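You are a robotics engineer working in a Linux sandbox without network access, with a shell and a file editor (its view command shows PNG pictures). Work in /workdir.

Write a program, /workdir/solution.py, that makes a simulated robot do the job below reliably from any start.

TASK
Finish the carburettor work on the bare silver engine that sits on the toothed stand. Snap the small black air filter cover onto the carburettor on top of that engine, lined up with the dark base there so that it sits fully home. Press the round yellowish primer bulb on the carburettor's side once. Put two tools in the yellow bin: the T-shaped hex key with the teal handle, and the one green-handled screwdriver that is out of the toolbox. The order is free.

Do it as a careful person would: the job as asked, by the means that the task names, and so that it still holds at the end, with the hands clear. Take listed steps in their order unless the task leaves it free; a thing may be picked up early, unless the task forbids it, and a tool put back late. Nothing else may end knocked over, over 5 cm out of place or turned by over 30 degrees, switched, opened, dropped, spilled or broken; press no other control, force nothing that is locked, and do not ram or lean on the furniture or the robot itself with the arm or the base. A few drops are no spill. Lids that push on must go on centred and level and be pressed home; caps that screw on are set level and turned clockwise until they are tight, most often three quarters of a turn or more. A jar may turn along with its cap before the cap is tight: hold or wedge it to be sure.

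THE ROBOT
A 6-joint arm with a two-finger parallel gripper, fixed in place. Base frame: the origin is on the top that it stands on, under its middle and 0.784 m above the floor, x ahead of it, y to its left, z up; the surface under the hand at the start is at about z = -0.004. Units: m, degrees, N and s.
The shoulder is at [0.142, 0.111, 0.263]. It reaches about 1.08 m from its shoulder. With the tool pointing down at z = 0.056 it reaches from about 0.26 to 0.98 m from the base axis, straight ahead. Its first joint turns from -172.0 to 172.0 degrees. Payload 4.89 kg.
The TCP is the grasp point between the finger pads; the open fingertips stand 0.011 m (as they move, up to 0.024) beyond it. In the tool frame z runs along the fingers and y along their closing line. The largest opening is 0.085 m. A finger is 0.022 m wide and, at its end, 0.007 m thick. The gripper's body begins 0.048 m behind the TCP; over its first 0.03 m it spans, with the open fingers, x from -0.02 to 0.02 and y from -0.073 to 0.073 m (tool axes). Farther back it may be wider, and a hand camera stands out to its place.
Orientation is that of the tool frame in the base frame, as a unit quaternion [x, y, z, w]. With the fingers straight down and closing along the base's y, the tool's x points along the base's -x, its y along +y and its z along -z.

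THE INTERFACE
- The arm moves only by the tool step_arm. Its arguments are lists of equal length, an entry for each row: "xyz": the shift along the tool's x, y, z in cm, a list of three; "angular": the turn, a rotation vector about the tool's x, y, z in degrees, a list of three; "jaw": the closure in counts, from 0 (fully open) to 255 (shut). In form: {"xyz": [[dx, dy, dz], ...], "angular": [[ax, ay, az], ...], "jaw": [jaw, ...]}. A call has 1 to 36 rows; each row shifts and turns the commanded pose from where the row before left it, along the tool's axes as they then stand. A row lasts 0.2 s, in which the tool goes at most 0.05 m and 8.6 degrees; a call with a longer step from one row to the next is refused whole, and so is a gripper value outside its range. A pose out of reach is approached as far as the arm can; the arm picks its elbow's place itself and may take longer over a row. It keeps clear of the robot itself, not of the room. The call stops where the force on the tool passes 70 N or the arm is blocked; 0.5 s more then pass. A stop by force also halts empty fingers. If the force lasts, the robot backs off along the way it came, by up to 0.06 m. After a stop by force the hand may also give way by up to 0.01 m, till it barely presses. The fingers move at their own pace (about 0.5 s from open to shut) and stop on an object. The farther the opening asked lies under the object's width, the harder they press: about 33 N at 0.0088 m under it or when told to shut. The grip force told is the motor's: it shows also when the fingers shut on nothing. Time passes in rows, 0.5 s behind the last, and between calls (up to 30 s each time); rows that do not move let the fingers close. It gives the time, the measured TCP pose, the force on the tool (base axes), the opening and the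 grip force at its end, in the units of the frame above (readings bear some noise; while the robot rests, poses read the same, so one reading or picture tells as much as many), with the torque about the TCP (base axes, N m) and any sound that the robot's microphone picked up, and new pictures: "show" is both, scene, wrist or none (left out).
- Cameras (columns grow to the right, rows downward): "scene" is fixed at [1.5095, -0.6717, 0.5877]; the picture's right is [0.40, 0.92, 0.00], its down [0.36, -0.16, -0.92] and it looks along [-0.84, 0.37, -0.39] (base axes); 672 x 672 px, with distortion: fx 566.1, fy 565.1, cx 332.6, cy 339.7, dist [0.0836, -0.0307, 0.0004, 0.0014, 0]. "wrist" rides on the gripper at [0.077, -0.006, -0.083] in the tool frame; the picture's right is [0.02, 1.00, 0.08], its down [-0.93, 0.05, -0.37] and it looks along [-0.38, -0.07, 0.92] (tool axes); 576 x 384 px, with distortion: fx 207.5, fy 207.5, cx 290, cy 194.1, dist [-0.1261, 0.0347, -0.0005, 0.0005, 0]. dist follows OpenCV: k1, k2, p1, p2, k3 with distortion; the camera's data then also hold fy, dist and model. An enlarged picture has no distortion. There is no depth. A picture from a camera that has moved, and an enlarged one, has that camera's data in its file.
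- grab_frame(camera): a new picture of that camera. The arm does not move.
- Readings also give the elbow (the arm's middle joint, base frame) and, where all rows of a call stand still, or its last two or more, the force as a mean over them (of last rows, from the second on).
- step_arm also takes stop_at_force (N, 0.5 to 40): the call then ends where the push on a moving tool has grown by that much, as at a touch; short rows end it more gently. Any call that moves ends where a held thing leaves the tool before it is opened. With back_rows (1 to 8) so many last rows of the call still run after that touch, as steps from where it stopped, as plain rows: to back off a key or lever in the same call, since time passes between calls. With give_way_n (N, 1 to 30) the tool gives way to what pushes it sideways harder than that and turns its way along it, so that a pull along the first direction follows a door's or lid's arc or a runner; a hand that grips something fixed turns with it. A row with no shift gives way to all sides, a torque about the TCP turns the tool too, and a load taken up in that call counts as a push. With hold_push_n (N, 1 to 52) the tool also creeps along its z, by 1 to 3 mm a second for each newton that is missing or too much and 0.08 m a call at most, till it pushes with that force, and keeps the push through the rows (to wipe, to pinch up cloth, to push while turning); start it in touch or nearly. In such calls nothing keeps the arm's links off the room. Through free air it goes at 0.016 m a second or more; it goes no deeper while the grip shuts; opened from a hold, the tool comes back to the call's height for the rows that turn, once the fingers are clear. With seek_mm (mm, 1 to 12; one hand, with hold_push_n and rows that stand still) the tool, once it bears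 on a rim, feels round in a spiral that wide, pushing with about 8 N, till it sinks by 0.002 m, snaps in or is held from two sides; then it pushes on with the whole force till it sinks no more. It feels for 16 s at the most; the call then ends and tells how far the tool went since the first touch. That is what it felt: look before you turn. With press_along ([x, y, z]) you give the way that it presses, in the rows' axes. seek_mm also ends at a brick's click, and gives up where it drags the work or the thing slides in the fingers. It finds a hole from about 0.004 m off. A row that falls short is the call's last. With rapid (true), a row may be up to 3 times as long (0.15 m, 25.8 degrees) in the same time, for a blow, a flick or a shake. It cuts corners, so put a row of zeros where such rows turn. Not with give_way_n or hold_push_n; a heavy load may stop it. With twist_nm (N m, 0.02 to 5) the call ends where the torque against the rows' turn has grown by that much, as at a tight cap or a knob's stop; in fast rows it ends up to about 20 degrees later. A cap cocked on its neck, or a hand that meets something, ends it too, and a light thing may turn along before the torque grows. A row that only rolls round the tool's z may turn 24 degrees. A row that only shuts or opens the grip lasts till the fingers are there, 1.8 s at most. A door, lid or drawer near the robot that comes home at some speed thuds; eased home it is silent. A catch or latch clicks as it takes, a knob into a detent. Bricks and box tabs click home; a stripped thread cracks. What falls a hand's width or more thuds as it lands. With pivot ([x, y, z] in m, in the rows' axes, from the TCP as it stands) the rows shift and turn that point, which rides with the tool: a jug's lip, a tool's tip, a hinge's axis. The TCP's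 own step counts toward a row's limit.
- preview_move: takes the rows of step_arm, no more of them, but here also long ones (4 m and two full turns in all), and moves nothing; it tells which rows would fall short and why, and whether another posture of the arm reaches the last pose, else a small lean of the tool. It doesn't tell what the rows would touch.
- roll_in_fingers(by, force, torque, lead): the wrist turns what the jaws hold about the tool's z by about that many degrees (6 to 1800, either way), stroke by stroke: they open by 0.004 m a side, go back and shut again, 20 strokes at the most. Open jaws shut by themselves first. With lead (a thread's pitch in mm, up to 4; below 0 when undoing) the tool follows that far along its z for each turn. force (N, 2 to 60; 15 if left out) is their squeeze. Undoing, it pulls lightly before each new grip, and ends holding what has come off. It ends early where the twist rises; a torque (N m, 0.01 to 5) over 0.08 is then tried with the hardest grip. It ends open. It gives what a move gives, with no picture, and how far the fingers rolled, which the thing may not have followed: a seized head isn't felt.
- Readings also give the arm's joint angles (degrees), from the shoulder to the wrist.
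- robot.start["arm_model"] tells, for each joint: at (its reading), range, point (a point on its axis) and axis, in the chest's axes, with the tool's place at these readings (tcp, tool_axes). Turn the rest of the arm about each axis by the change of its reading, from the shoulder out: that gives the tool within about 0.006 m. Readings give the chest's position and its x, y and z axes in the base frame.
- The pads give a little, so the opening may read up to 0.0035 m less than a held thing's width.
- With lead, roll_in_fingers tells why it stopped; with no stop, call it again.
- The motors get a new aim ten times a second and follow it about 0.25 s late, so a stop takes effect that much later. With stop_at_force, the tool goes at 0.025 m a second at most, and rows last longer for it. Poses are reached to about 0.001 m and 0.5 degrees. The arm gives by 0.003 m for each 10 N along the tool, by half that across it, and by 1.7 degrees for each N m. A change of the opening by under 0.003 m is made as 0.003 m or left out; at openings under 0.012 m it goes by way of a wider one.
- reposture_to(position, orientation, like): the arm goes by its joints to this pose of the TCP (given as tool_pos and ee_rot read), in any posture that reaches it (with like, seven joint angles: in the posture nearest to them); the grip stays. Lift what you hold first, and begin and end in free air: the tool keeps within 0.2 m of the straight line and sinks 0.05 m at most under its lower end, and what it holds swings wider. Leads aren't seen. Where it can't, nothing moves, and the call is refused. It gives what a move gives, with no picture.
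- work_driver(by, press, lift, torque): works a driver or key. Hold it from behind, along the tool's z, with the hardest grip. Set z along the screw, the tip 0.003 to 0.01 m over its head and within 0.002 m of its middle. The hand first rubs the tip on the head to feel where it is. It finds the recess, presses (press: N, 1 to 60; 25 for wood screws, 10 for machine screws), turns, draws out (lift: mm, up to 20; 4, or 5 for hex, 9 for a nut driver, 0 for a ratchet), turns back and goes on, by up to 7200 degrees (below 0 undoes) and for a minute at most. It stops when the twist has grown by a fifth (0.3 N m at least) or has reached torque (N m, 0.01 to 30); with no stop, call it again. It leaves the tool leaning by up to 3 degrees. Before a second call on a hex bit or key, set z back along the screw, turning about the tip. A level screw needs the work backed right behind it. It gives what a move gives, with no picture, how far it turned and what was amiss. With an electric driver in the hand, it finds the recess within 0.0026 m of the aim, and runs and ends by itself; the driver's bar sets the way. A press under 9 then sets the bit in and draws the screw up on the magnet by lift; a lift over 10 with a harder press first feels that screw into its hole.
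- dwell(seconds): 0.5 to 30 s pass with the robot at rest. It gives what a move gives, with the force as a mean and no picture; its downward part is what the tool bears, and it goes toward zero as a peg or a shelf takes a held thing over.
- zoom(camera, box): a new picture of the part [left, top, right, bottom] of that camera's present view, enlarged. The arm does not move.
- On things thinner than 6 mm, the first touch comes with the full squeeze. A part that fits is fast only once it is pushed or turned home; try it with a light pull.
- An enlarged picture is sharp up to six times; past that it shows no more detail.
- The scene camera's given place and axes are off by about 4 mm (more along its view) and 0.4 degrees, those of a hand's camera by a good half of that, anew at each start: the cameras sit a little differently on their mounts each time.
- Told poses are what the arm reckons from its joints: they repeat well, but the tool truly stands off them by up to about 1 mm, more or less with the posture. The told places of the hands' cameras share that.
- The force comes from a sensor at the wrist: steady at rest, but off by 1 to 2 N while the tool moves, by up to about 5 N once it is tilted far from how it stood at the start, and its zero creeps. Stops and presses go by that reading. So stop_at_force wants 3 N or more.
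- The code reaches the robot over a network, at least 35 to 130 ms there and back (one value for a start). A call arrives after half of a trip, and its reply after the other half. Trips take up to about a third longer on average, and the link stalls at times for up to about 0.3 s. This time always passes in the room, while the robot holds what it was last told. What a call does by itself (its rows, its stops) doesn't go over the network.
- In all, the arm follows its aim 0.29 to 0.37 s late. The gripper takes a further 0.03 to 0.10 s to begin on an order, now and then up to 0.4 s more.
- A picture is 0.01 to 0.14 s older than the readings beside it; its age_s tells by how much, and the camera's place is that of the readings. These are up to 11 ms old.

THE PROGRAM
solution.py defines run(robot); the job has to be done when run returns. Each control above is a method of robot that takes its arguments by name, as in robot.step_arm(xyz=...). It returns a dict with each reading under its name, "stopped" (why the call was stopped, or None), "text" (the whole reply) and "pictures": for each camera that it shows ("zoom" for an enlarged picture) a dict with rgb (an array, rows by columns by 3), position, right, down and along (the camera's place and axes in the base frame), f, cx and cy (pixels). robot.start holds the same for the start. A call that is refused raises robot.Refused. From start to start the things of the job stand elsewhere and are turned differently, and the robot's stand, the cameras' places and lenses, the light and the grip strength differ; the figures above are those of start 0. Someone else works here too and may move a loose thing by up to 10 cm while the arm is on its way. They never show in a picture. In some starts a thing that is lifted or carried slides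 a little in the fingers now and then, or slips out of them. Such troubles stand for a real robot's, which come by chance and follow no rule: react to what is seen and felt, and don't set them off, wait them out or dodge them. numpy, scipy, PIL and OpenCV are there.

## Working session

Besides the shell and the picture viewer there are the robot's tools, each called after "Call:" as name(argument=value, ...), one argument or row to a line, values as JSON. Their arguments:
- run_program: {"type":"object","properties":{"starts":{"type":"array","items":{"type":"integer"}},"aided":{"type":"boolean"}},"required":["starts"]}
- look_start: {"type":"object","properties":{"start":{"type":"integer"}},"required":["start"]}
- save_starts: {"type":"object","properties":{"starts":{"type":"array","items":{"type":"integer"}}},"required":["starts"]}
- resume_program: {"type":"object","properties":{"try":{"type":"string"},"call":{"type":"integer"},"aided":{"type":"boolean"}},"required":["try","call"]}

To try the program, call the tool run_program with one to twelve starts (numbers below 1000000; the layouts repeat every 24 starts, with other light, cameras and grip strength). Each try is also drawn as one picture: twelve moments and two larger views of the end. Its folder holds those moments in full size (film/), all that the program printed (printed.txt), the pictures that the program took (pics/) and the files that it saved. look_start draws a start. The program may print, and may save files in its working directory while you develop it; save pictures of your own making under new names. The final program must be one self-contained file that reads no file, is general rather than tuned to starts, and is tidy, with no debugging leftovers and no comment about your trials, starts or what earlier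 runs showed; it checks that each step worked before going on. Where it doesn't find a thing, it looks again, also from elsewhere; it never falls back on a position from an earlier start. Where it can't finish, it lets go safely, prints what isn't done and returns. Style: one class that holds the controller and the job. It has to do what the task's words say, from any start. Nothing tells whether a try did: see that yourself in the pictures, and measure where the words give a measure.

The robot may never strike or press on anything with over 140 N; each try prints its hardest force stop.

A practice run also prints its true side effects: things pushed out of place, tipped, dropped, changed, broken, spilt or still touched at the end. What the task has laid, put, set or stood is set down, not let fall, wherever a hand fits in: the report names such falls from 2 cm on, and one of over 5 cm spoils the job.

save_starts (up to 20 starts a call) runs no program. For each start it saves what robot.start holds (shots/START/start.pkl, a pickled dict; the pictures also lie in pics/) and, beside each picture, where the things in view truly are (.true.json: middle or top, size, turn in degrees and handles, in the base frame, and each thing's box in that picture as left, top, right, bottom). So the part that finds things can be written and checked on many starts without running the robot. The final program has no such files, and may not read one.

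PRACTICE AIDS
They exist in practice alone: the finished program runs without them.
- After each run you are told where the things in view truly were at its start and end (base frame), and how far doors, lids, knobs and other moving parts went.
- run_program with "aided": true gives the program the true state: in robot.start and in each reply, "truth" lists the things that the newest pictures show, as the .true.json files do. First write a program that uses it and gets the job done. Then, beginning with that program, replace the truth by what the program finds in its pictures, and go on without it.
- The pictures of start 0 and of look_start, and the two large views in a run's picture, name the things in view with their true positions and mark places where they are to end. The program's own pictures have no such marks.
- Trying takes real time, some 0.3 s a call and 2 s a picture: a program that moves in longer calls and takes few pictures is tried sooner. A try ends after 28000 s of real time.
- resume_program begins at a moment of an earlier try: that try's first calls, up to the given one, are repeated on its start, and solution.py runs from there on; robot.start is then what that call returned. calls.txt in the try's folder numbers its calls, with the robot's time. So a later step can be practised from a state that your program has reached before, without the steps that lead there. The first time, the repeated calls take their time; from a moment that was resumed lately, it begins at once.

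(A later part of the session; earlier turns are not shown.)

```bash
cd /workdir && cat src/c_motion.py
```

```text
class CarburettorJob:
    """Controller and job. A step that cannot be done raises RuntimeError."""

    def __init__(self, robot):
        self.robot = robot
        self.clicked = self.snapped = False
        self.read(robot.start)
        self.pos, self.rot = self.true_pos, self.true_rot
        self.free_force = self.force
        self.opening = 0.085
        self.table = 0.0
        self.held = None
        self.barred = []
        self.poses, self.known = {}, {}
        self.bin_size = self.bin_home = None
        self.room = np.zeros((0, 3))
        self.tree = cKDTree(self.room)
        self.measure_arm(robot.start)
        self.set_up_cameras(robot.start["pictures"])

    # ------------------------------------------------------------ arm model

    def measure_arm(self, start):
        model = start["arm_model"]
        point, left = np.array(model["point"]), np.array(model["axis"][1])
        self.shoulder = point[0] + start["chest position"]
        self.offsets = (point - point[0]) @ left
        flat = point - np.outer(self.offsets, left)
        self.upper, self.fore = np.linalg.norm(flat[3] - flat[1]), np.linalg.norm(flat[4] - flat[3])
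        self.hand = point[5, 2] - model["tcp"][2]
        self.link = np.linalg.norm((point[6] - point[5])[:2])

    def joints(self, pos, rot):
        """Pan, lift, bend, pitch, swing and roll for tool poses; NaN where they are out of reach."""
        z = rot[..., 2]
        wrist = pos - self.hand * z - self.shoulder
        with np.errstate(invalid="ignore"):
            pan = heading(wrist) - np.arcsin(self.offsets[5] / np.hypot(wrist[..., 0], wrist[..., 1]))
            out = np.stack([np.cos(pan), np.sin(pan), 0 * pan], -1)
            left = np.cross(UP, out)
            link = unit(np.cross(z, left))
            end = wrist - self.link * link
            u, v = np.sum(end * out, -1), end[..., 2]
            bend = np.arccos((u * u + v * v - self.upper ** 2 - self.fore ** 2) / (2 * self.upper * self.fore))
        lift = np.arctan2(v, u) + np.arctan2(self.fore * np.sin(bend), self.upper + self.fore * np.cos(bend))
        pitch = np.arctan2(link[..., 2], np.sum(link * out, -1))
        swing = np.arcsin(np.sum(z * left, -1))
        roll = np.arctan2(np.sum(rot[..., 1] * link, -1), -np.sum(rot[..., 0] * link, -1))
        return np.stack([pan, lift, bend, pitch, swing, roll], -1)

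    def in_range(self, q):
        """Which postures the joints allow, clear of the robot's body and of those that the arm failed to get to."""
        pan, _, bend, _, _, roll = np.moveaxis(np.degrees(q), -1, 0)
        allowed = (pan > -107) & (pan < 70) & (bend > 14) & (bend < 156) & (abs(roll) < 170)
        for barred in self.barred:
            allowed &= np.linalg.norm((q - barred) * JOINT_SWEEP, axis=-1) > 0.02
        return allowed

    def posture(self, q):
        """Tool position and axes, elbow, forearm's end and the arm's left for joint values."""
        pan, lift, bend, pitch, swing, roll = np.moveaxis(q[..., None], -2, 0)
        out = np.concatenate([np.cos(pan), np.sin(pan), 0 * pan], -1)
        left = np.cross(UP, out)

        def raised(angle):
            return np.cos(angle) * out + np.sin(angle) * UP

        elbow = self.shoulder + self.upper * raised(lift)
        end = elbow + self.fore * raised(lift - bend)
        link = raised(pitch)
        z = np.cos(swing) * raised(pitch - np.pi / 2) + np.sin(swing) * left
        x = -np.cos(roll) * link - np.sin(roll) * np.cross(z, link)
        pos = end + self.offsets[5] * left + self.link * link + self.hand * z
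        return pos, np.stack([x, np.cross(z, x), z], -1), elbow, end, left

    def arm_balls(self, q):
        """Centres and radii of balls that cover the arm's links."""
        pos, rot, elbow, end, left = self.posture(q)
        upper, fore, wrist = (self.offsets[i] * left for i in (1, 3, 5))
        neck = pos - self.hand * rot[..., 2]
        links = [((self.shoulder + elbow) / 2 + upper, elbow + upper, 0.09, 7),
                 (elbow + fore, elbow + upper, 0.08, 4),
                 (elbow + fore, end + fore, 0.066, 11),
                 (end - 2 * fore, end + wrist, 0.056, 5),
                 (end + wrist, neck, 0.058, 3),
                 (neck, pos - 0.125 * rot[..., 2], 0.043, 6)]
        centres = np.concatenate([np.linspace(a, b, n, axis=-2) for a, b, _, n in links], -2)
        return centres, np.concatenate([[radius] * n for _, _, radius, n in links])

    def hand_balls(self, opening):
        """Balls (x, y, z, radius in the tool frame) that cover the gripper and its camera."""
        half, tip = opening / 2 / MM, tip_reach(opening) / MM
        knuckle = np.interp(half, [0, 17, 43], [54, 59, 62]), np.interp(half, [0, 17, 43], [-68, -76, -90])
        side = [(x, half + 6, tip - back, 7) for x in (-5, 5) for back in (7, 19, 31)]
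        side += [(0, half + 8, tip - 46, 15), (0, 22, -68, 21), (0, 22, -90, 22), (-41, 7, -95, 15), (-41, 7, -112, 15)]
        side += [(0, y, z, 8) for y, z in np.linspace((half + 24, tip - 50), knuckle, 6)]
        side += [(24, 14, -115, 15), (-24, 14, -115, 15)]
        side = np.array(side) * MM
        camera = self.eye - 0.018 * self.eye_axes[:, 2]
        return np.vstack([side, side * [1, -1, 1, 1], [*camera, 0.022], [0.052, 0, -0.118, 0.012]])

    def body(self, opening=None, hold=None):
        """Balls that cover the hand and what it holds."""
        hold = hold or self.held
        balls = self.hand_balls(self.width if opening is None else opening)
        if hold is None:
            return balls
        return np.vstack([balls, np.c_[hold.pos + hold.balls[:, :3] @ hold.rot.T, hold.balls[:, 3]]])

    def gap(self, centres, radii):
        """Least free distance (up to 4 cm) between each set of balls and the obstacles."""
        distance = self.tree.query(centres, distance_upper_bound=0.04 + np.max(radii))[0]
        return np.minimum((distance - radii).min(-1), 0.04)

    def clearance(self, q, balls):
        """Free distance round the arm and round balls that ride with the tool; -1 where the joints can't do it."""
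        result = np.full(q.shape[:-1], -1.0)
        ok = self.in_range(q)
        pos, rot = self.posture(q[ok])[:2]
        hand = pos[:, None] + balls[:, :3] @ rot.swapaxes(1, 2)
        arm, radii = self.arm_balls(q[ok])
        over_table = (arm[..., 2] - radii).min(-1) - self.table
        result[ok] = np.minimum.reduce([self.gap(hand, balls[:, 3]), self.gap(arm, radii + 0.005), over_table])
        return result

    def rank(self, pos, rot, cost, balls, way, wanted=0.012, least=0.0, count=1):
        """The cheapest poses that are clear, also along a way from them: their indices and costs with crowding."""
        way = np.broadcast_to(way, pos.shape)
        order = np.flatnonzero(self.in_range(self.joints(pos, rot)) & self.in_range(self.joints(pos + way, rot)))
        order = order[np.argsort(cost[order], kind="stable")]
        total = np.full(len(pos), np.inf)
        for first in range(0, len(order), 600):
            live = order[first:first + 600]
            if np.sum(total < cost[live[0]]) >= count:
                break
            free = np.full(len(live), wanted)
            for share in np.linspace(0, 1, 2 + int(np.linalg.norm(way[live], axis=1).max() / 0.025)):
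                free = np.minimum(free, self.clearance(self.joints(pos[live] + share * way[live], rot[live]), balls))
                live, free = live[free > least], free[free > least]
            total[live] = cost[live] + (1 - free / wanted) ** 2
        best = np.argsort(total)[:min(count, np.isfinite(total).sum())]
        return best, total[best]

    # ------------------------------------------------------------ moving

    def read(self, reply):
        self.reply = reply
        self.true_pos = np.array(reply["tool_pos"])
        self.true_rot = Rotation.from_quat(reply["ee_rot"]).as_matrix()
        self.force = np.array(reply.get("mean force", reply["contact_force"]))
        self.width = reply["width"]
        heard = str(reply.get("heard"))
        self.clicked |= "click" in heard
        if "snap" in heard or "pop" in heard:
            self.snapped = heard.rfind("snap") > heard.rfind("pop")

    def rows(self, poses):
        """The arguments of step_arm that lead from the commanded pose through these poses."""
        steps = list(zip([(self.pos, self.rot)] + poses, poses))
        jaw = int(np.clip(round(255 - self.opening / 0.085 * 255), 0, 255))
        return dict(xyz=[(100 * a[1].T @ (b[0] - a[0])).tolist() for a, b in steps],
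                    angular=[Rotation.from_matrix(a[1].T @ b[1]).as_rotvec(degrees=True).tolist() for a, b in steps],
                    jaw=[jaw] * len(steps))

    def send(self, poses, **options):
        """Go through the poses, a row each. Returns why the arm stopped, or None."""
        for first in range(0, len(poses), 36):
            part = poses[first:first + 36]
            self.read(self.robot.step_arm(**self.rows(part), **options))
            astray = np.linalg.norm(self.true_pos - part[-1][0]) > 0.008 + 0.0004 * np.linalg.norm(self.force)
            stop = self.reply["stopped"] or astray and "the arm fell short"
            if "leant on" in self.reply["text"] and part[-1][0][2] <= self.pos[2]:
                stop = "the arm touched something"
                self.barred.append(self.joints(self.true_pos, self.true_rot))
            self.pos, self.rot = (self.true_pos, self.true_rot) if stop else part[-1]
            if self.held and self.width < 0.3 * self.held.width:
                name, self.held = self.held.kind.name, None
                self.lose(name)
                raise RuntimeError(f"the {name} slipped out of the fingers")
            if stop:
                return stop
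        return None

    def rest(self, rows=2):
        return self.send([(self.pos, self.rot)] * rows)

    def set_jaw(self, opening):
        self.opening = opening
        return self.rest(1)

    def slide(self, pos, rot=None, step=0.02, settle=1, **options):
        """Move the tool along a straight line."""
        twist = Rotation.from_matrix(self.rot.T @ (self.rot if rot is None else rot)).as_rotvec()
        count = int(np.ceil(max(np.linalg.norm(pos - self.pos) / step, np.linalg.norm(twist) / 0.1, 1)))
        shares = list(np.arange(1, count + 1) / count) + [1] * settle
        return self.send([(self.pos + s * (pos - self.pos), self.rot @ turn(s * twist)) for s in shares], **options)

    def press_on(self, way, force, limit, step=1.5 * MM):
        """Edge along a way until it takes so much force. Tells whether it did before the limit."""
        for _ in range(int(limit / step) + 1):
            if (self.free_force - self.force) @ way > force:
                return True
            if self.slide(self.pos + step * way, settle=2):
                break
        return False

    def trim(self, pos, rot):
        """Go to a pose nearby and take out what the servos leave over."""
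        self.slide(pos, rot, step=0.01, settle=3)
        for _ in range(2):
            if np.linalg.norm(pos - self.true_pos) > 0.4 * MM:
                self.slide(self.pos + pos - self.true_pos, settle=3)

    def route(self, goal):
        """A way through joint space to the goal: the most direct one that keeps clear, else the clearest."""
        start = self.joints(self.pos, self.rot)

        def hub(q, height, radius):
            pos, rot = self.posture(q)[:2]
            out = (pos - self.shoulder) * FLAT
            out *= np.clip(np.linalg.norm(out), 0.36, radius) / np.linalg.norm(out)
            upright = self.joints(self.shoulder * FLAT + out + max(height, pos[2]) * UP, hand_axes(0))
            return np.r_[upright[:5], q[5]]

        ways = [[start, goal]]
        for height, radius in ((0.25, 0.85), (0.4, 0.78), (0.4, 0.62), (0.5, 0.7), (0.5, 0.5)):
            a, b = hub(start, height, radius), hub(goal, height, radius)
            ways += [[start, a, goal], [start, b, goal], [start, a, b, goal]]
        best = (-np.inf, None)
        for way in ways:
            q = along_line(np.array(way) * JOINT_SWEEP, 0.012) / JOINT_SWEEP
            free = self.clearance(q, self.body())
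            steps = np.arange(len(q))
            wanted = np.minimum.reduce([free[0] + 0.002 * steps, free[-1] + 0.002 * steps[::-1], 0.035 + 0 * steps])
            merit = (free - wanted).min()
            if merit > best[0]:
                best = (merit, q, (free - np.minimum(wanted, 0.003)).min())
            if merit > -0.002:
                break
        return best[1] if best[2] > -0.004 else None

    def travel(self, pos, rot):
        """Go to a pose round the obstacles."""
        goal = self.joints(pos, rot)
        q = self.route(goal) if self.in_range(goal) else None
        if q is None:
            raise RuntimeError("no clear way for the arm")
        places, axes = self.posture(q)[:2]
        turns = Rotation.from_matrix(axes[:-1].swapaxes(1, 2) @ axes[1:]).magnitude()
        pace = 0.7 if self.held else 1.0
        cost = np.r_[0, np.cumsum(np.maximum(np.linalg.norm(np.diff(places, axis=0), axis=1) / 0.045, turns / 0.135))]
        count = int(np.ceil(cost[-1] / pace)) + 2
        speed = np.minimum(np.minimum(np.arange(1, count + 1), np.arange(count, 0, -1)), 3)
        at = np.cumsum(speed) / speed.sum() * cost[-1]
        poses = list(zip(*self.posture(np.stack([np.interp(at, cost, joint) for joint in q.T], -1))[:2]))
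        stop = self.send(poses + 2 * poses[-1:])
        if stop:
            self.barred.append(goal)
            raise RuntimeError(f"stopped on the way: {stop}")
        self.free_force = self.force
```

```bash
cd /workdir && cat src/d_cam.py src/e_handle.py
```

```text
    # ------------------------------------------------------------ looking

    def set_up_cameras(self, pictures):
        self.lens = pictures["wrist"]
        self.mount = np.zeros(6)
        view, scene = make_view(self.lens), make_view(pictures["scene"])
        self.eye, self.eye_axes = self.rot.T @ (view.pos - self.pos), self.rot.T @ view.axes
        self.views, self.scans, self.news = [scene], [], {}
        watched = on_level(scene, scene.centre, 0.1)
        self.bearing = heading(unit((watched - self.shoulder) * FLAT) + unit((self.pos - self.shoulder) * FLAT))
        self.stations = list(np.radians(np.arange(-85, 81, 30)))

    def hand_view(self, picture):
        """A view of the hand's camera, with the part that the gripper hides marked."""
        view = make_view(picture)
        riding = SimpleNamespace(f=view.f, centre=view.centre, pos=self.eye, axes=self.eye_axes)
        half, tip = self.width / 2, tip_reach(self.width)
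        boxes = [block([-0.022, 0.022], [-0.08, 0.08], [-0.07, -0.048])]
        for side in (1, -1):
            boxes += [block([-0.013, 0.013], side * (half + np.array([-0.002, 0.016])), [tip - 0.04, tip + 0.002]),
                      block([-0.02, 0.02], side * (half + np.array([-0.002, 0.036])), [-0.06, tip - 0.034])]
        for box in boxes:
            cv2.fillConvexPoly(view.open, cv2.convexHull(project(remounted(riding, self.mount), box).astype(np.int32)), 0)
        return remounted(view, self.mount)

    def picture(self):
        return self.hand_view(self.robot.grab_frame(camera="wrist")["pictures"]["wrist"])

    def close_up(self, point, half):
        """An enlarged view of what lies round a point."""
        local = ((point[:3] - self.true_pos) @ self.true_rot - self.eye) @ self.eye_axes
        flat = local[:2] / local[2]
        flat *= np.polyval([self.lens["dist"][1], self.lens["dist"][0], 1], flat @ flat)
        size = np.array(self.lens["rgb"].shape[1::-1])
        middle = np.clip(flat * self.lens["f"] + [self.lens["cx"], self.lens["cy"]], 0, size)
        box = np.clip(middle + np.array([[-1], [1]]) * half * self.lens["f"] / local[2], 0, size)
        return self.hand_view(self.robot.zoom(camera="wrist", box=box.astype(int).ravel().tolist())["pictures"]["zoom"])

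    def look_at(self, point, distance, yaw=None):
        """Bring the hand's camera over a point, as steeply as the arm can; with a yaw, about that way round."""
        point = point[:3]
        yaws, lean, side, aim, farther = block(np.radians(range(0, 360, 20)), np.arange(0, 0.9, 0.2), (0, -0.9, 0.9),
                                               (-0.2, 0.1, -0.45), (1, 1.3)).T
        rot = turn(lean[:, None] * about_z(heading(point - self.shoulder) + side - np.pi / 2)[..., 0]) @ hand_axes(yaws)
        sight = unit(rot[..., 2] + aim[:, None] * rot[..., 0])
        pos = point - sight * distance * farther[:, None] - rot @ self.eye
        twist = abs(self.joints(pos, rot)[:, 5] - self.joints(self.pos, self.rot)[5])
        cost = 2 * np.arccos(np.minimum(-sight[:, 2], 0.98)) + lean + 2 * farther
        cost += 9 * abs(aim - 0.1) if self.held else 2 * abs(aim + 0.2)
        cost += 0.1 * twist if yaw is None else np.arccos(np.cos(yaws - yaw))
        cost += 3 * (self.gap(point - sight[:, None] * np.arange(0.08, distance, 0.02)[:, None], 0.02) < 0)
        for best in self.rank(pos, rot, cost, self.body(None if self.held else 0.085), 0, 0.03, 0.01, 4)[0]:
            if self.route(self.joints(pos[best], rot[best])) is not None:
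                self.travel(pos[best], rot[best])
                if not self.held and self.opening < 0.085:
                    self.set_jaw(0.085)
                return True
        return False

    def scan(self):
        """Two pictures from a few centimetres apart, for the map of the room."""
        step = 0.045 * self.rot @ self.eye_axes[:, 0]
        free = self.clearance(self.joints(self.pos + [step, -step], np.stack([self.rot] * 2)), self.body())
        side = 1 if free[0] >= min(free[1], 0.02) else -1
        pair = [self.picture()]
        self.views.append(pair[0])
        if free.max() > 0.005:
            self.slide(self.pos + side * step, step=0.046, settle=2)
            pair.append(self.picture())
            self.scans.append(stereo(*pair[::side]))
            self.room = standing(self.scans, self.table)
            self.map_obstacles()
        return pair

    def survey(self, within=np.pi):
        """Scan the nearest part of the bench that has not been looked at. Tells whether there was one."""
        bearing = min(self.stations, key=lambda angle: abs(angle - self.bearing), default=np.inf)
        if abs(bearing - self.bearing) > within:
            return False
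        self.stations.remove(bearing)
        for radius, lean in sorted([(0.45, 0), (0.74, 0.15)], key=lambda at: abs(at[0] - apart(self.pos, self.shoulder))):
            pos, rot = self.shoulder * FLAT + about_z(bearing) @ [radius, 0, 0.48], hand_axes(bearing + np.pi, -lean)
            goal = self.joints(pos, rot)
            if self.in_range(goal) and self.route(goal) is not None:
                self.travel(pos, rot)
                self.scan()
        return True

    def note(self, kind, pose):
        """Remember where a thing is, and the points that it takes up."""
        if kind is BIN:
            points = BIN.walls * MM * self.bin_size / BIN.size
            for tool in (KEY, DRIVER):
                if tool.name in self.known and self.over_bin(self.poses[tool.name]):
                    old, twist = self.poses[BIN.name], pose[3] - self.poses[BIN.name][3]
                    self.note(tool, np.r_[placed(self.poses[tool.name][:3] - old[:3], np.r_[pose[:3], twist]), self.poses[tool.name][3] + twist])
        elif kind is BASE:
            points = ENGINE
        else:
            ways = unit(block((-1, 0, 1), (-1, 0, 1), (0.01, 1)))
            points = MM * np.vstack(kind.balls[:, None, :3] + kind.balls[:, None, 3:] * ways)
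        self.poses[kind.name], self.known[kind.name] = pose, placed(points, pose)
        self.map_obstacles()

    def lose(self, name):
        """Forget where a thing was; it is to be sought under the hand first."""
        self.known.pop(name, None)
        self.poses[name] = np.r_[self.true_pos[:2], self.table, 0]
        self.news[name] = len(self.views)

    def map_obstacles(self, without=None):
        """Obstacles are the things whose shape is known, and elsewhere the scanned points."""
        room = self.room
        for name, points in self.known.items():
            room = room[cKDTree(points).query(room, distance_upper_bound=0.018)[0] > 0.018]
            if name == BIN.name:
                room = room[~self.over_bin(room, 0.025) | (room[:, 2] > self.table + 0.2)]
        skipped = without or self.held and self.held.kind
        self.tree = cKDTree(np.vstack([room, *(self.known[name] for name in self.known if not skipped or name != skipped.name)]))

    def over_bin(self, points, margin=0.0):
        if BIN.name not in self.known:
            return np.zeros(points.shape[:-1], bool)
        pose = self.poses[BIN.name]
        return (abs((points[..., :3] - pose[:3]) @ about_z(pose[3])) < self.bin_size / 2 + margin)[..., :2].all(-1)

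    def ground(self, spot, radius, scans=None):
        """Heights over the bench of the scanned points round a spot."""
        return np.hstack([scan.points[apart(scan.points, spot) < radius, 2] - self.table for scan in scans or self.scans])

    def on_bare_bench(self, spot):
        heights = self.ground(spot, 0.08)
        return self.over_bin(spot) or len(heights) < 20 or np.mean(abs(heights) < 0.014) > 0.35 * np.mean(heights < 0.1)

    # ------------------------------------------------------------ finding

    def sightings(self, kind):
        """Places where the pictures so far suggest that a thing is, the likeliest first."""
        last = self.poses.get(kind.name)
        if last is not None:
            yield last
        views = self.views[self.news.get(kind.name, 0):]
        if kind is BASE:
            heights = self.room[:, 2] - self.table
            tall, tops = self.room[heights > 0.2], self.room[(heights > 0.26) & (heights < 0.33)]
            for top in tops[np.argsort(-cKDTree(tall).query_ball_point(tops, 0.09, return_length=True))]:
                yield np.median(tops[apart(tops, top) < 0.08], axis=0)
        elif kind is COVER:
            around = np.r_[(self.poses.get(BASE.name, self.pos) if last is None else last)[:2], self.table]
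            steep = [view for view in views if view.axes[2, 2] < -0.6]
            for reach in (0.3, 0.7) if steep else ():
                yield from filter(self.on_bare_bench, search_edges(steep, kind.plan, around, reach, 0.0025)[:3])
        else:
            seen = [patch for view in views for patch in patches(view, kind, self.table) if apart(patch[1], self.shoulder) < 1.35]
            merits = [sum(1 - misfit for misfit, other in seen if apart(other, spot) < 0.4 * kind.patch[0]) - own
                      - (0 if last is None else 5 * apart(spot, last)) for own, spot in seen]
            spots = [seen[index][1] for index in np.argsort(merits)[::-1]]
            yield from spots if kind is BIN else filter(self.on_bare_bench, spots)

    def locate(self, kind, spot, reach=0.06):
        """A thing's pose near a spot from one close-up, or None if it is not there."""
        if kind is BASE:
            view = self.close_up(spot, 0.05 + reach / 2)
            for guess in search_edges([view], kind.marks, spot[:3], reach, 0.001)[:1]:
                pose, merit = fit_base(view, guess)
                log("base", pose, merit)
                if merit > 0.85:
                    self.base_view = view
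                    return pose
            return None
        view = self.close_up(spot, reach + (0.045 if kind is COVER else 0.07))
        for guess in search_edges([view], kind.plan if kind is COVER else kind.marks, spot[:3], reach, 0.0014)[:3]:
            values, merit = fit_edges([view], kind, lambda points, v: placed(points, np.insert(v, 2, spot[2])),
                                      guess[[0, 1, 3]], [1, 1, 20], [1.2, 0.6] if kind is COVER else [2.5, 1.4, 0.7])
            pose = np.insert(values, 2, spot[2])
            share = 1 if kind is COVER else coloured(sample(view.rgb, project(view, placed(kind.handle * MM, pose))[None]),
                                                     GREEN_OR_TEAL if self.over_bin(pose) else kind.colour).mean()
            log(kind.name, pose, merit, share)
            if merit > (0.85 if kind is COVER else 0.6) and share > 0.35:
                return pose
        return None

    def locate_bin(self, views, spot):
        """The bin's pose from views that show it whole, or None; its size is measured the first time."""
        for _, guess in sorted(patches(views[0], BIN, self.table), key=lambda patch: apart(patch[1], spot))[:1]:
            new = self.bin_size is None
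            pose, size, merit = fit_bin(views, guess, BIN.size if new else self.bin_size, 0.05 if new else 0.002, (0, np.pi))
            log("bin", pose, size, merit)
            if merit > 0.45:
                self.bin_size = size
                return pose
        return None

    def find(self, kind):
        """Look for a thing until a close look confirms it."""
        tried = []
        for _ in range(12):
            spot = next((spot for spot in self.sightings(kind) if sum(apart(spot, old) < 0.04 for old in tried) < 1 + len(tried) // 4), None)
            if spot is None or len(tried) % 3 == 2:
                self.views.append(make_view(self.robot.grab_frame(camera="scene")["pictures"]["scene"]))
                self.survey(1.7)
            tried.append(self.shoulder if spot is None else spot)
            distance = 0.43 if kind is BIN else 0.24 if kind is BASE else 0.3
            if spot is None or not self.look_at(spot + (0.04 * np.r_[UP, 0] if kind is BIN else 0), distance, None if len(tried) < 4 else 2.0 * len(tried)):
                continue
            pair = self.scan()
            pose = self.locate_bin(pair, spot) if kind is BIN else self.locate(kind, spot, 0.06 if kind is BASE else 0.085)
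            if pose is not None and (kind in (BIN, BASE) or self.on_bare_bench(pose)):
                self.note(kind, pose)
                return pose
        raise LookupError(f"the {kind.name} is nowhere to be seen")

    def calibrate(self):
        """Find how the hand's camera really sits from the carburettor's base, seen from several sides."""
        pose = self.find(BASE)
        corners = block((-0.03, 0.03), (-0.03, 0.03), [0])
        shots = [(self.base_view, project(self.base_view, placed(corners, pose)))]
        for twist in (-1.8, 0, 1.8):
            if self.look_at(pose, 0.15, heading(self.shoulder - pose[:3]) + twist):
                seen = self.locate(BASE, pose, 0.02)
                if seen is not None:
                    shots.append((self.base_view, project(self.base_view, placed(corners, seen))))

        def misses(v):
            off = [(project(remounted(view, v[4:]), placed(corners, v[:4])) - pixels) * np.linalg.norm(view.pos - pose[:3]) / view.f
                   for view, pixels in shots]
            return np.r_[np.ravel(off) / 0.0003, v[4:] / [0.002, 0.002, 0.003, 0.004, 0.004, 0.004]]

        best = least_squares(misses, np.r_[pose, self.mount], loss="soft_l1", f_scale=2, x_scale=MM).x
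        log("mount", best[4:] * 1000, "res", abs(misses(best)).max())
        self.mount = best[4:]
        self.note(BASE, best[:4])

    def feel_bench(self):
        """Touch the bench at a free spot: that gives its height, and how far along the hand the camera sits."""
        radius, bearing = block(np.arange(0.45, 0.8, 0.04), self.bearing + np.arange(-0.7, 0.71, 0.1)).T
        spots = self.shoulder * FLAT + radius[:, None] * about_z(bearing)[..., 0] + self.table * UP
        rot = hand_axes(bearing + np.pi)
        rough = np.array([2 - np.mean(np.r_[abs(self.ground(spot, 0.09)) < 0.012, np.zeros(20)]) for spot in spots])
        for kind in (KEY, DRIVER):
            rough += 0.03 / (0.01 + apart(spots, next(self.sightings(kind), self.shoulder)))
        for best in self.rank(spots + 0.025 * UP, rot, 3 * rough, self.body(0.085), 0.15 * UP, 0.04, 0.02)[0]:
            seen = self.poses[BASE.name][2] - BASE.height
            self.travel(spots[best] + 0.1 * UP, rot[best])
            self.opening = 0
            self.slide(spots[best] * FLAT + (seen + tip_reach(0) + 0.012) * UP, settle=3)
            if self.press_on(-UP, 3, 0.024, 2 * MM):
                self.table = self.true_pos[2] - tip_reach(0)
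                self.mount[:3] += (seen - self.table) * self.eye_axes[2]
                self.note(BASE, self.poses[BASE.name] + (self.table - seen) * np.r_[UP, 0])
            log("table", seen, self.table)
            self.slide(self.pos + 0.1 * UP, step=0.04, settle=0)
    # ------------------------------------------------------------ handling

    def holds(self, kind, count):
        """Ways to grip a thing where it lies, the best first. A hold gives the thing's frame in the tool frame."""
        pose = self.poses[kind.name]
        if kind is BIN:
            x, y, z = self.bin_size / MM * [0.5, 0.5, 1] - [3, 3, 0]
            grips = [(side * x, share * y, 90, 4, 0.3 * abs(share), z - 28) for side in (-1, 1) for share in (-0.7, -0.35, 0, 0.35, 0.7)]
            grips += [(share * x, -y, 0, 4, 0.2, 0.56 * z - 25) for share in (-0.4, 0, 0.4)]
            balls = np.c_[BIN.walls[::7] * self.bin_size / BIN.size, np.full(len(BIN.walls[::7]), 8)]
        else:
            grips, balls = [(*grip, 2) for grip in kind.grips], kind.balls
        flip, pitch, roll = np.radians(block((0, 180), range(-60, 61, 6), (0, -8, 8, -16, 16) if kind in (KEY, DRIVER) else [0])).T
        self.map_obstacles(without=None if kind is BIN else kind)
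        found = []
        for x, y, way, width, cost, height in grips:
            width, rot = width * MM, hand_axes(np.radians(way) + flip, pitch, roll)
            opening = width + (0.03 if kind is BIN else 0.014 if kind is COVER else 0.018)
            pad = block(np.linspace(-11, 11, 9), [0], np.linspace(-20, 0, 9)) * MM + tip_reach(width) * UP
            pad = pad @ rot.swapaxes(1, 2)
            touching = pad[..., 2:] < pad[..., 2:].min(1, keepdims=True) + 0.01
            pos = [x * MM, y * MM, 0] - (pad * touching).sum(1) / touching.sum(1)
            pos[:, 2] = height * MM - pad[..., 2].min(1) + abs(np.sin(roll)) * (opening / 2 + 0.002)
            body = self.hand_balls(opening)
            bulky = body[body[:, 3] > 0.0075]
            aloft = (pos[:, 2:] + rot[:, 2] @ bulky[:, :3].T - bulky[:, 3]).min(1) > 0.005
            pos, rot = pos[aloft], rot[aloft]
            best = self.rank(placed(pos, pose), about_z(pose[3]) @ rot, (cost + 1.2 * abs(pitch) + 3 * abs(roll))[aloft],
                             body, HOVER * UP, least=-0.002, count=count)
            found += [SimpleNamespace(kind=kind, pos=-pos[i] @ rot[i], rot=rot[i].T, balls=balls * MM, width=width,
                                      opening=opening, cost=total) for i, total in zip(*best)]
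        self.map_obstacles(without=kind)
        return sorted(found, key=lambda hold: hold.cost)[:count]

    @staticmethod
    def hand_for(hold, pose):
        """The tool's position and axes that bring a held thing to a pose."""
        rot = about_z(pose[..., 3]) @ hold.rot.T
        return pose[..., :3] - rot @ hold.pos, rot

    def take(self, hold):
        """Grip a thing, after a last look from just over it."""
        kind = hold.kind
        pose = self.poses[kind.name]
        pos, rot = self.hand_for(hold, pose)
        self.map_obstacles()
        if self.clearance(self.joints(pos + HOVER * UP, rot)[None], self.body())[0] < 0.005:
            self.set_jaw(hold.opening)
        self.travel(pos + HOVER * UP, rot)
        seen = self.check_bin() if kind is BIN else self.locate(kind, pose, 0.02)
        if seen is None or apart(seen, pose) > 0.01 or np.cos(seen[3] - pose[3]) < 0.98:
            raise RuntimeError(f"the {kind.name} is no longer where it was")
        self.note(kind, seen)
        pos, rot = self.hand_for(hold, seen)
        self.opening = hold.opening
        self.slide(pos + HOVER * UP, rot, settle=2)
        if self.slide(pos, step=0.005, stop_at_force=6) and self.true_pos[2] > pos[2] + 0.003:
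            raise RuntimeError(f"the fingers met something over the {kind.name}")
        self.set_jaw(0)
        self.rest()
        log("gripped", kind.name, self.width, self.force, self.reply["gripper_force"], self.true_pos - pos)
        if not max(0.3 * hold.width, hold.width - 0.008) < self.width < hold.width + 0.01:
            self.set_jaw(hold.opening)
            raise RuntimeError(f"the fingers missed the {kind.name}")
        self.held, hold.source = hold, seen
        self.map_obstacles()

    def lift(self, height):
        """Rise by up to so much, as far as the arm reaches."""
        heights = np.linspace(0.005, height, 12)
        reached = self.in_range(self.joints(self.pos + heights[:, None] * UP, np.stack([self.rot] * len(heights))))
        self.slide(self.pos + heights[reached].max(initial=0.005) * UP, settle=0)

    def put_down(self, pos, slack=0.012):
        """Lower the held thing to about pos until it is borne, and open the fingers."""
        hold = self.held
        if not self.slide(pos + 0.006 * UP, step=0.005, settle=2, stop_at_force=7) or self.true_pos[2] < pos[2] + slack:
            self.press_on(-UP, 5, self.true_pos[2] - pos[2] + 0.008)
        log("put down", hold.kind.name, self.true_pos - pos, self.force)
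        if self.true_pos[2] > pos[2] + slack:
            raise RuntimeError(f"the {hold.kind.name} met something on its way down")
        self.release()

    def release(self):
        hold, self.held = self.held, None
        rot = self.true_rot @ hold.rot
        self.note(hold.kind, np.r_[self.true_pos + self.true_rot @ hold.pos, heading(rot[:, 0])])
        self.slide(self.true_pos + 0.5 * MM * UP, settle=0)
        self.set_jaw(hold.opening if hold.kind is BIN else self.width + RELEASE)

    def berth(self, hold):
        """The best tool pose for setting a held tool on the bin's floor, as position, axes and cost; or None."""
        yaw, tip, roll = block(np.radians(range(0, 360, 10)), (0, -0.12, 0.12, -0.24, 0.24), (0, -0.15, 0.15)).T
        rot = about_z(yaw) @ turn(np.c_[roll, tip, 0 * tip]) @ hold.rot.T
        balls = self.body(hold.width + RELEASE, hold)
        centres, radii = balls[:, :3] @ rot.swapaxes(1, 2), balls[:, 3:]
        height = BIN.floor - (centres - radii)[..., 2].min(1)
        fall = height + rot[:, 2] @ (hold.pos + hold.rot @ np.r_[hold.kind.grips[0][:2], 8] * MM) - 0.008 - BIN.floor
        under = (centres - radii)[..., 2:] + height[:, None, None] - 0.012
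        inner = self.bin_size[:2] / 2 - 0.008
        low = np.where(under < self.bin_size[2] * np.array([1, 0.56]), radii - centres[..., :2], -1).max(1) - inner
        high = inner - np.where(under < self.bin_size[2], radii + centres[..., :2], -1).max(1)
        play = (high - low) / 2
        x, y, index = block(np.linspace(-1, 1, 5), np.linspace(-1, 1, 7), np.flatnonzero((fall < 0.015) & (play > 0).all(1))).T
        index, pose = index.astype(int), self.poses[BIN.name]
        pos = placed(np.c_[(low + play)[index] + np.c_[x, y] * np.maximum(play[index] - 0.006, 0), height[index]], pose)
        cost = (60 * fall + abs(roll) + abs(tip) + np.maximum(1 - play.min(1) / 0.008, 0))[index] + 0.1 * (x ** 2 + y ** 2)
        rot = about_z(pose[3]) @ rot[index]
        for best, total in zip(*self.rank(pos, rot, cost, balls, (self.bin_size[2] + 0.02) * UP, 0.01, -0.002)):
            return pos[best], rot[best], total
        return None

    def check_bin(self):
        """The bin's pose if its outline is still where it was, else None."""
        known = self.poses[BIN.name]
        pose, _, merit = fit_bin([self.picture()], known, self.bin_size, 0.002, [0])
        log("check bin", pose - known, merit)
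        return known if merit > 0.35 and apart(pose, known) < 0.012 and np.cos(pose[3] - known[3]) > 0.995 else None

    def shift(self, kind, goals, cost):
        """Move a thing, just over the bench, to the cheapest of some poses that it can get to."""
        rise = (0.002 if kind is BIN else 0.012) * UP
        plans = []
        for hold in self.holds(kind, 60):
            start = self.hand_for(hold, self.poses[kind.name])[0]
            pos, rot = self.hand_for(hold, goals)
            for best, total in zip(*self.rank(pos + rise, rot, cost, self.body(hold.opening, hold), start - pos, 0.015, -0.002)):
                if self.in_range(self.joints(pos[best] + HOVER * UP, rot[best])):
                    plans.append((total + hold.cost, hold, pos[best], rot[best]))
            if len(plans) == 4:
                break
        if not plans:
            raise RuntimeError(f"the {kind.name} cannot be moved from where it is")
        _, hold, pos, rot = min(plans, key=lambda plan: plan[0])
        log("shift", kind.name, hold.pos, hold.cost, rot[:, 2])
        self.take(hold)
        self.slide(self.pos + rise, settle=0)
        self.slide(pos + rise, rot, step=0.012)
        self.put_down(pos) if kind is not BIN else (self.slide(pos), self.release())
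        self.lift(HOVER)

    def draw_nearer(self, kind):
        """Shift a thing to free bench nearby where an upright hand can work over it."""
        pose = self.poses[kind.name]
        length, way = block(np.arange(0.04, 0.3, 0.02), np.radians(range(0, 360, 15))).T
        goals = pose + np.c_[length[:, None] * about_z(way)[..., 0], 0 * way]
        reach = 0.07 if kind is BIN else 0.05
        round_goal = goals[:, None, :3] + block((-reach, reach), (-reach, reach), [0]) @ about_z(pose[3]).T * 0.7
        bench = np.vstack([scan.points[abs(scan.points[:, 2] - self.table) < 0.015] for scan in self.scans])
        good = (cKDTree(bench).query(round_goal)[0] < 0.04).all(1)
        self.map_obstacles(without=kind)
        free = np.full(len(goals), 0.03)
        for height in (0.05, 0.18):
            pos = round_goal + height * UP
            rot = hand_axes(heading(self.shoulder - pos).ravel()).reshape(*pos.shape, 3)
            free = np.minimum(free, self.clearance(self.joints(pos, rot), self.hand_balls(0.03)).min(1))
        good &= free > 0
        self.shift(kind, goals[good], (4 * length - 15 * free)[good])
```

```bash
cd /workdir && cat src/f_job.py src/y_log.py src/z_main.py x1.py; cat dev.py ed.py
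```

```text
    # ------------------------------------------------------------ the job

    def get_bearings(self):
        while self.survey(0.8):
            self.table += np.median([height for height in self.ground(self.pos, 0.4) if abs(height) < 0.03] or [0])
        self.bearing = heading(next(self.sightings(BASE), self.pos) - self.shoulder)
        while self.survey(0.6):
            pass
        self.calibrate()
        self.feel_bench()

    def pick_up(self, kind, goal):
        """Take a thing with a hold that suits its goal; what is too far for that is drawn nearer first."""
        for _ in range(4):
            if not self.held:
                self.find(kind)
                holds, best = self.holds(kind, 150), (np.inf, None)
                for hold in holds:
                    if hold.cost < best[0] - 0.1 and (end := goal(hold)):
                        best = min(best, (hold.cost + end[2], hold), key=lambda plan: plan[0])
                log("plan", len(holds), holds and holds[0].cost, best[0], best[1] and (best[1].cost, best[1].pos, best[1].rot[2]))
                if best[1]:
                    self.take(best[1])
                    self.lift(HOVER)
                elif kind is not COVER and self.bin_home is None and apart(self.poses[BIN.name], self.shoulder) > apart(self.poses[kind.name], self.shoulder):
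                    self.bin_home = self.find(BIN)
                    self.draw_nearer(BIN)
                    self.find(BIN)
                else:
                    self.draw_nearer(kind)
        end = self.held and goal(self.held)
        if not end:
            raise RuntimeError(f"no way to bring the {kind.name} to its place")
        return end[:2]

    def stow(self, kind):
        """Set a tool down in the bin."""
        if BIN.name not in self.known:
            self.find(BIN)
        pos, rot = self.pick_up(kind, self.berth)
        log("berth", (pos - self.poses[BIN.name][:3]) @ about_z(self.poses[BIN.name][3]), np.degrees(heading(rot[:, 0]) - self.poses[BIN.name][3]), rot[:, 2])
        self.travel(pos + (self.bin_size[2] + 0.02) * UP, rot)
        if self.check_bin() is None:
            self.find(BIN)
            raise RuntimeError("the bin is no longer where it was")
        self.put_down(pos)
        self.lift(self.bin_size[2] + 0.02)
        self.find(BIN)
        seen = self.locate(kind, self.poses[kind.name], 0.03)
        if seen is not None:
            self.note(kind, seen)
        if not self.over_bin(self.poses[kind.name]):
            raise RuntimeError(f"the {kind.name} does not lie in the bin")

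    def put_bin_back(self):
        if self.bin_home is not None and apart(self.find(BIN), self.bin_home) > 0.025:
            goals = self.bin_home + block((-0.012, 0, 0.012), (-0.012, 0, 0.012), [0], [0])
            self.shift(BIN, goals, 20 * apart(goals, self.bin_home))
            if apart(self.find(BIN), self.bin_home) > 0.025:
                raise RuntimeError("the bin is not back in its place")

    def press_bulb(self):
        """Push the bulb in once with the side of the shut fingers."""
        base = self.poses[BASE.name]
        inward = -about_z(base[3])[:, 0]
        flip, lean = block((0, np.pi), np.radians(range(-40, 41, 4))).T
        rot = about_z(base[3]) @ hand_axes(flip, 0, lean)
        pos = placed(BULB_TIP, base) - 0.011 * inward - 0.016 * rot[..., 2]
        cost = abs(lean) + 0.02 * abs(self.joints(pos, rot)[:, 5] - self.joints(self.pos, self.rot)[5])
        cost += np.maximum(0.5 - self.joints(pos, rot)[:, 2], 0)
        for best in self.rank(pos - 0.008 * inward, rot, cost, self.body(0), 0.05 * UP)[0]:
            pos, rot = pos[best], rot[best]
            self.set_jaw(0)
            self.travel(pos - 0.008 * inward + 0.05 * UP, rot)
            if self.slide(pos - 0.008 * inward, step=0.005, settle=3, stop_at_force=5):
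                raise RuntimeError("the fingers met something beside the bulb")
            self.free_force, self.clicked = self.force, False
            self.slide(pos + (BULB_STROKE + 3 * MM) * inward, step=MM, settle=3)
            for _ in range(3):
                if not self.clicked:
                    self.slide(self.pos + MM * inward, settle=3)
            push = (self.free_force - self.force) @ inward
            log("bulb", self.clicked, push, (self.true_pos - pos) @ inward, lean[best])
            self.slide(pos - 0.008 * inward, step=0.004, settle=0)
            self.lift(0.05)
            if self.clicked or push > 3:
                return
        self.find(BASE)
        raise RuntimeError("the fingers did not get to the bulb")

    def seating(self, hold):
        """The tool pose that sets the held cover on its base, as position, axes and cost; or None."""
        pos, rot = self.hand_for(hold, self.poses[BASE.name] + SEAT)
        cost = np.maximum(0.5 - self.joints(pos, rot)[2:3], 0)
        for total in self.rank(pos[None] + 0.015 * UP, rot[None], cost, self.hand_balls(hold.opening), 0.025 * UP)[1]:
            return pos, rot, total
        return None

    def sight_cover(self, height=None):
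        """Correct the hold by where the cover's screw is seen; the cover is level, at a height if that is known."""
        pose = np.r_[self.true_pos + self.true_rot @ self.held.pos, heading(self.true_rot @ self.held.rot[:, 0])]
        pose[2] = pose[2] if height is None else height
        screw = placed(SCREW.place, pose)
        view = self.close_up(screw, 0.03)
        for guess in search_edges([view], SCREW.marks, screw, 0.018, 0.0003)[:1]:
            seen, merit = fit_edges([view], SCREW, lambda points, v: placed(points, np.r_[v, screw[2], pose[3]]), guess[:2], [1, 1], [0.4, 0.25])
            log("screw", (np.r_[seen, screw[2]] - screw) @ about_z(pose[3]) * 1000, merit)
            if merit > 0.6:
                self.held.pos = (pose[:3] + np.r_[seen - screw[:2], 0] - self.true_pos) @ self.true_rot

    def push_home(self, height, most):
        """Push the held cover down, with at most so much force, past its catch at this height of the tool."""
        for _ in range(20):
            past = self.snapped or self.true_pos[2] < height - MM
            if (self.force - self.free_force)[2] > (18 if past else most) or self.true_pos[2] < height - 0.01:
                break
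            self.slide(self.pos - 2.5 * MM * UP, settle=2)
            log("push", (self.true_pos[2] - height) * 1000, self.force - self.free_force, self.snapped)

    def fit_cover(self):
        """Set the cover on its base and snap it home. Off centre it only comes to rest on the rim, without a sound."""
        _, rot = self.pick_up(COVER, self.seating)
        base = self.poses[BASE.name]
        seen = self.locate(BASE, base, 0.02) if self.look_at(base, 0.16, heading(rot[:, 0])) else None
        base = self.find(BASE) if seen is None else seen
        self.note(BASE, base)
        pos, rot = self.hand_for(self.held, base + SEAT)
        self.travel(pos + 0.03 * UP, rot)
        self.sight_cover()
        for x, y, most in AIMS:
            pos = self.hand_for(self.held, base + SEAT)[0] + about_z(base[3]) @ [x, y, 0] * MM
            if not self.snapped:
                self.trim(pos + 0.008 * UP, rot)
            self.push_home(pos[2], most)
            if self.snapped:
                self.release()
                self.lift(HOVER)
                break
            self.sight_cover(base[2])
            self.slide(self.pos * FLAT + (self.true_pos[2] + 0.002) * UP, step=0.005)
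            if not self.snapped:
                self.slide(self.pos + 0.008 * UP)
        if not self.snapped:
            raise RuntimeError("the cover has not snapped on")

    def let_go(self):
        """Set a held thing back where it was taken."""
        if self.held:
            pos, rot = self.hand_for(self.held, self.held.source)
            self.travel(pos + HOVER * UP, rot)
            self.put_down(pos, slack=0.05)
            self.lift(HOVER)

    def attempt(self, step):
        """Do a step, with new tries after a mishap. Tells whether it got done."""
        for count in range(6):
            try:
                if count:
                    self.lift(np.clip(self.table + 0.2 - self.pos[2], 0.03, 0.16))
                if count in (0, 3):
                    self.let_go()
                step()
                return True
            except (RuntimeError, self.robot.Refused) as mishap:
                print(f"Trying again: {mishap}.")
            except LookupError as missing:
                print(f"Giving up for now: {missing}.")
                break
        return False

    def run(self):
        steps = {"pressing the primer bulb": self.press_bulb,
                 "putting the hex key into the bin": lambda: self.stow(KEY),
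                 "putting the screwdriver into the bin": lambda: self.stow(DRIVER),
                 "putting the bin back": self.put_bin_back,
                 "snapping the air filter cover on": self.fit_cover}
        if self.attempt(self.get_bearings):
            steps = {name: step for name, step in steps.items() if not self.attempt(step)}
        self.attempt(lambda: self.lift(0.08))
        for name in steps:
            print(f"Not done: {name}.")


np.set_printoptions(suppress=True, precision=4, linewidth=200)
import sys, builtins
LOG = sys.stdout if "mont" in globals() else open("log.txt", "w")
def print(*a, **k):
    builtins.print(*a, **k)
    if not k and LOG is not sys.stdout: log("!!", *a)
def log(*a):
    print(f"[{Rec.n}]", *[np.round(x, 4) if isinstance(x, (float, np.floating, list)) and not (isinstance(x, list) and x and isinstance(x[0], str)) else x for x in a], file=LOG, flush=True)


class Rec:
    n = 0
    def __init__(s, robot):
        s.robot, s.start, s.Refused, s.calls = robot, robot.start, robot.Refused, []
    def __getattr__(s, name):
        def call(**kw):
            Rec.n += 1
            r = getattr(s.robot, name)(**kw)
            s.calls.append((name, kw, r))
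            return r
        return call
    def save(s):
        import pickle
        pickle.dump(dict(start=s.start, calls=s.calls), open("rec.pkl", "wb"))


def recorded(main):
    def go(robot):
        r = Rec(robot)
        try:
            main(r)
        finally:
            r.save()
    return go


def run(robot):
    CarburettorJob(robot).run()
@recorded
def run(robot):
    CarburettorJob(robot).run()
import pickle,glob,os,numpy as np,cv2,time
from m import mont
np.set_printoptions(suppress=True,precision=4,linewidth=200)
exec(''.join(open(f).read() for f in sorted(glob.glob('/workdir/src/[a-wy]_*.py'))))
def job(D):
    j=CarburettorJob(SimpleNamespace(start=D['start'])); return j
def data(s,run='*'):
    return pickle.load(open(sorted(glob.glob(f'/workdir/runs/{run}_start{s}/data.pkl'))[-1],'rb'))
def hmap(P,res=0.005,stat=np.maximum):
    H=np.full((int(1.5/res),int(1.8/res)),-1.0); i=((P[:,0]+0.2)/res).astype(int); k=((P[:,1]+1.2)/res).astype(int)
    ok=(i>=0)&(k>=0)&(i<H.shape[0])&(k<H.shape[1]); np.maximum.at(H,(i[ok],k[ok]),P[ok,2])
    im=cv2.applyColorMap(np.clip((H+0.03)/0.35*255,0,255).astype(np.uint8),cv2.COLORMAP_TURBO); im[H<-0.1]=0
    return im
class End(BaseException): pass
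class Replay:
    Refused=KeyError
    def __init__(s,start,run='*',stop=10**9):
        f=sorted(glob.glob(f'/workdir/runs/{run}_start{start}/rec.pkl'))[-1]
        d=pickle.load(open(f,'rb')); s.start,s.calls,s.i,s.stop=d['start'],d['calls'],0,stop; Rec.n=0
    def __getattr__(s,name):
        def call(**kw):
            if s.i>=min(len(s.calls),s.stop): raise End()
            n,k,r=s.calls[s.i]; s.i+=1; Rec.n=s.i
            if n!=name or (n=='step_arm' and (len(k['xyz'])!=len(kw['xyz']) or abs(np.array(k['xyz'])-kw['xyz']).max()>0.05)): print('DIVERGED at',s.i,n,name); raise End()
            return r
        return call
def old(start,run='*'):
    """namespace of the program as it ran"""
    f=sorted(glob.glob(f'/workdir/runs/{run}_start{start}/rec.pkl'))[-1].replace('rec.pkl','solution.py')
    ns={'mont':1}; exec(open(f).read(),ns); ns['Rec']=Rec; return ns
def state_at(R,j,n):
    """set the job's readings as they were at call n; returns that reply"""
    for c in R.calls[:n]:
        if 'tool_pos' in c[2]: last=c[2]
    j.read(last); j.pos,j.rot=j.true_pos,j.true_rot
    return R.calls[n-1][2]
def tr(r,name):
    for t in r.get('truth') or []:
        if t['name']==name: return t
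def recal(R,j,ns,table):
    corners = block((-0.03, 0.03), (-0.03, 0.03), [0]); shots=[]; j.mount=np.zeros(6)
    for n in ns:
        r=state_at(R,j,n); c=tr(r,'carburettor'); v=j.hand_view(r['pictures']['zoom'])
        pose=fit_base(v,search_edges([v],BASE.marks,np.r_[c['centre'][:2],c['centre'][2]+0.018],0.02,0.001)[0])[0]
        shots.append((v,project(v,placed(corners,pose))))
    def misses(v):
        off = [(project(remounted(view, v[4:]), placed(corners, v[:4])) - pixels) * np.linalg.norm(view.pos - pose[:3]) / view.f for view, pixels in shots]
        return np.r_[np.ravel(off) / 0.0003, v[4:] / [0.002, 0.002, 0.003, 0.004, 0.004, 0.004]]
    o = least_squares(misses, np.r_[pose, j.mount], loss="soft_l1", f_scale=2, x_scale=MM); print(o.status,o.nfev,o.cost); o = least_squares(misses, np.r_[pose, j.mount], x_scale=MM); best=o.x; print(o.status,o.nfev,o.cost,o.fun.round(1))
    j.mount=best[4:]; d=best[2]-BASE.height-table; j.mount[:3]+=d*j.eye_axes[2]; j.table=table
    print('mount',j.mount*1000,abs(misses(best)[:-6]).max(),d)
def upto(s,n,run='*'):
    """the job as it stood after call n, carried over to the present code"""
    ns=old(s,run); ns['log']=lambda *a:None; ns['print']=lambda *a:None
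    R=Replay(s,run,stop=n); o=ns['CarburettorJob'](R)
    try: o.run()
    except End: pass
    j=CarburettorJob(R); j.__dict__.update(o.__dict__)
    if j.held: j.held.kind={k.name:k for k in (KEY,DRIVER,COVER,BIN)}[j.held.kind.name]
    return j
def sub(p,a,b):
    import glob
    p=glob.glob(f'/workdir/src/{p}*')[0] if not p.endswith('.py') else p
    s=open(p).read(); assert s.count(a)>=1,(p,a); open(p,'w').write(s.replace(a,b))
def between(p,a,b,new):
    import glob
    p=glob.glob(f'/workdir/src/{p}*')[0]
    s=open(p).read(); i=s.index(a); k=s.index(b,i+1) if b else len(s); open(p,'w').write(s[:i]+new+s[k:])
```

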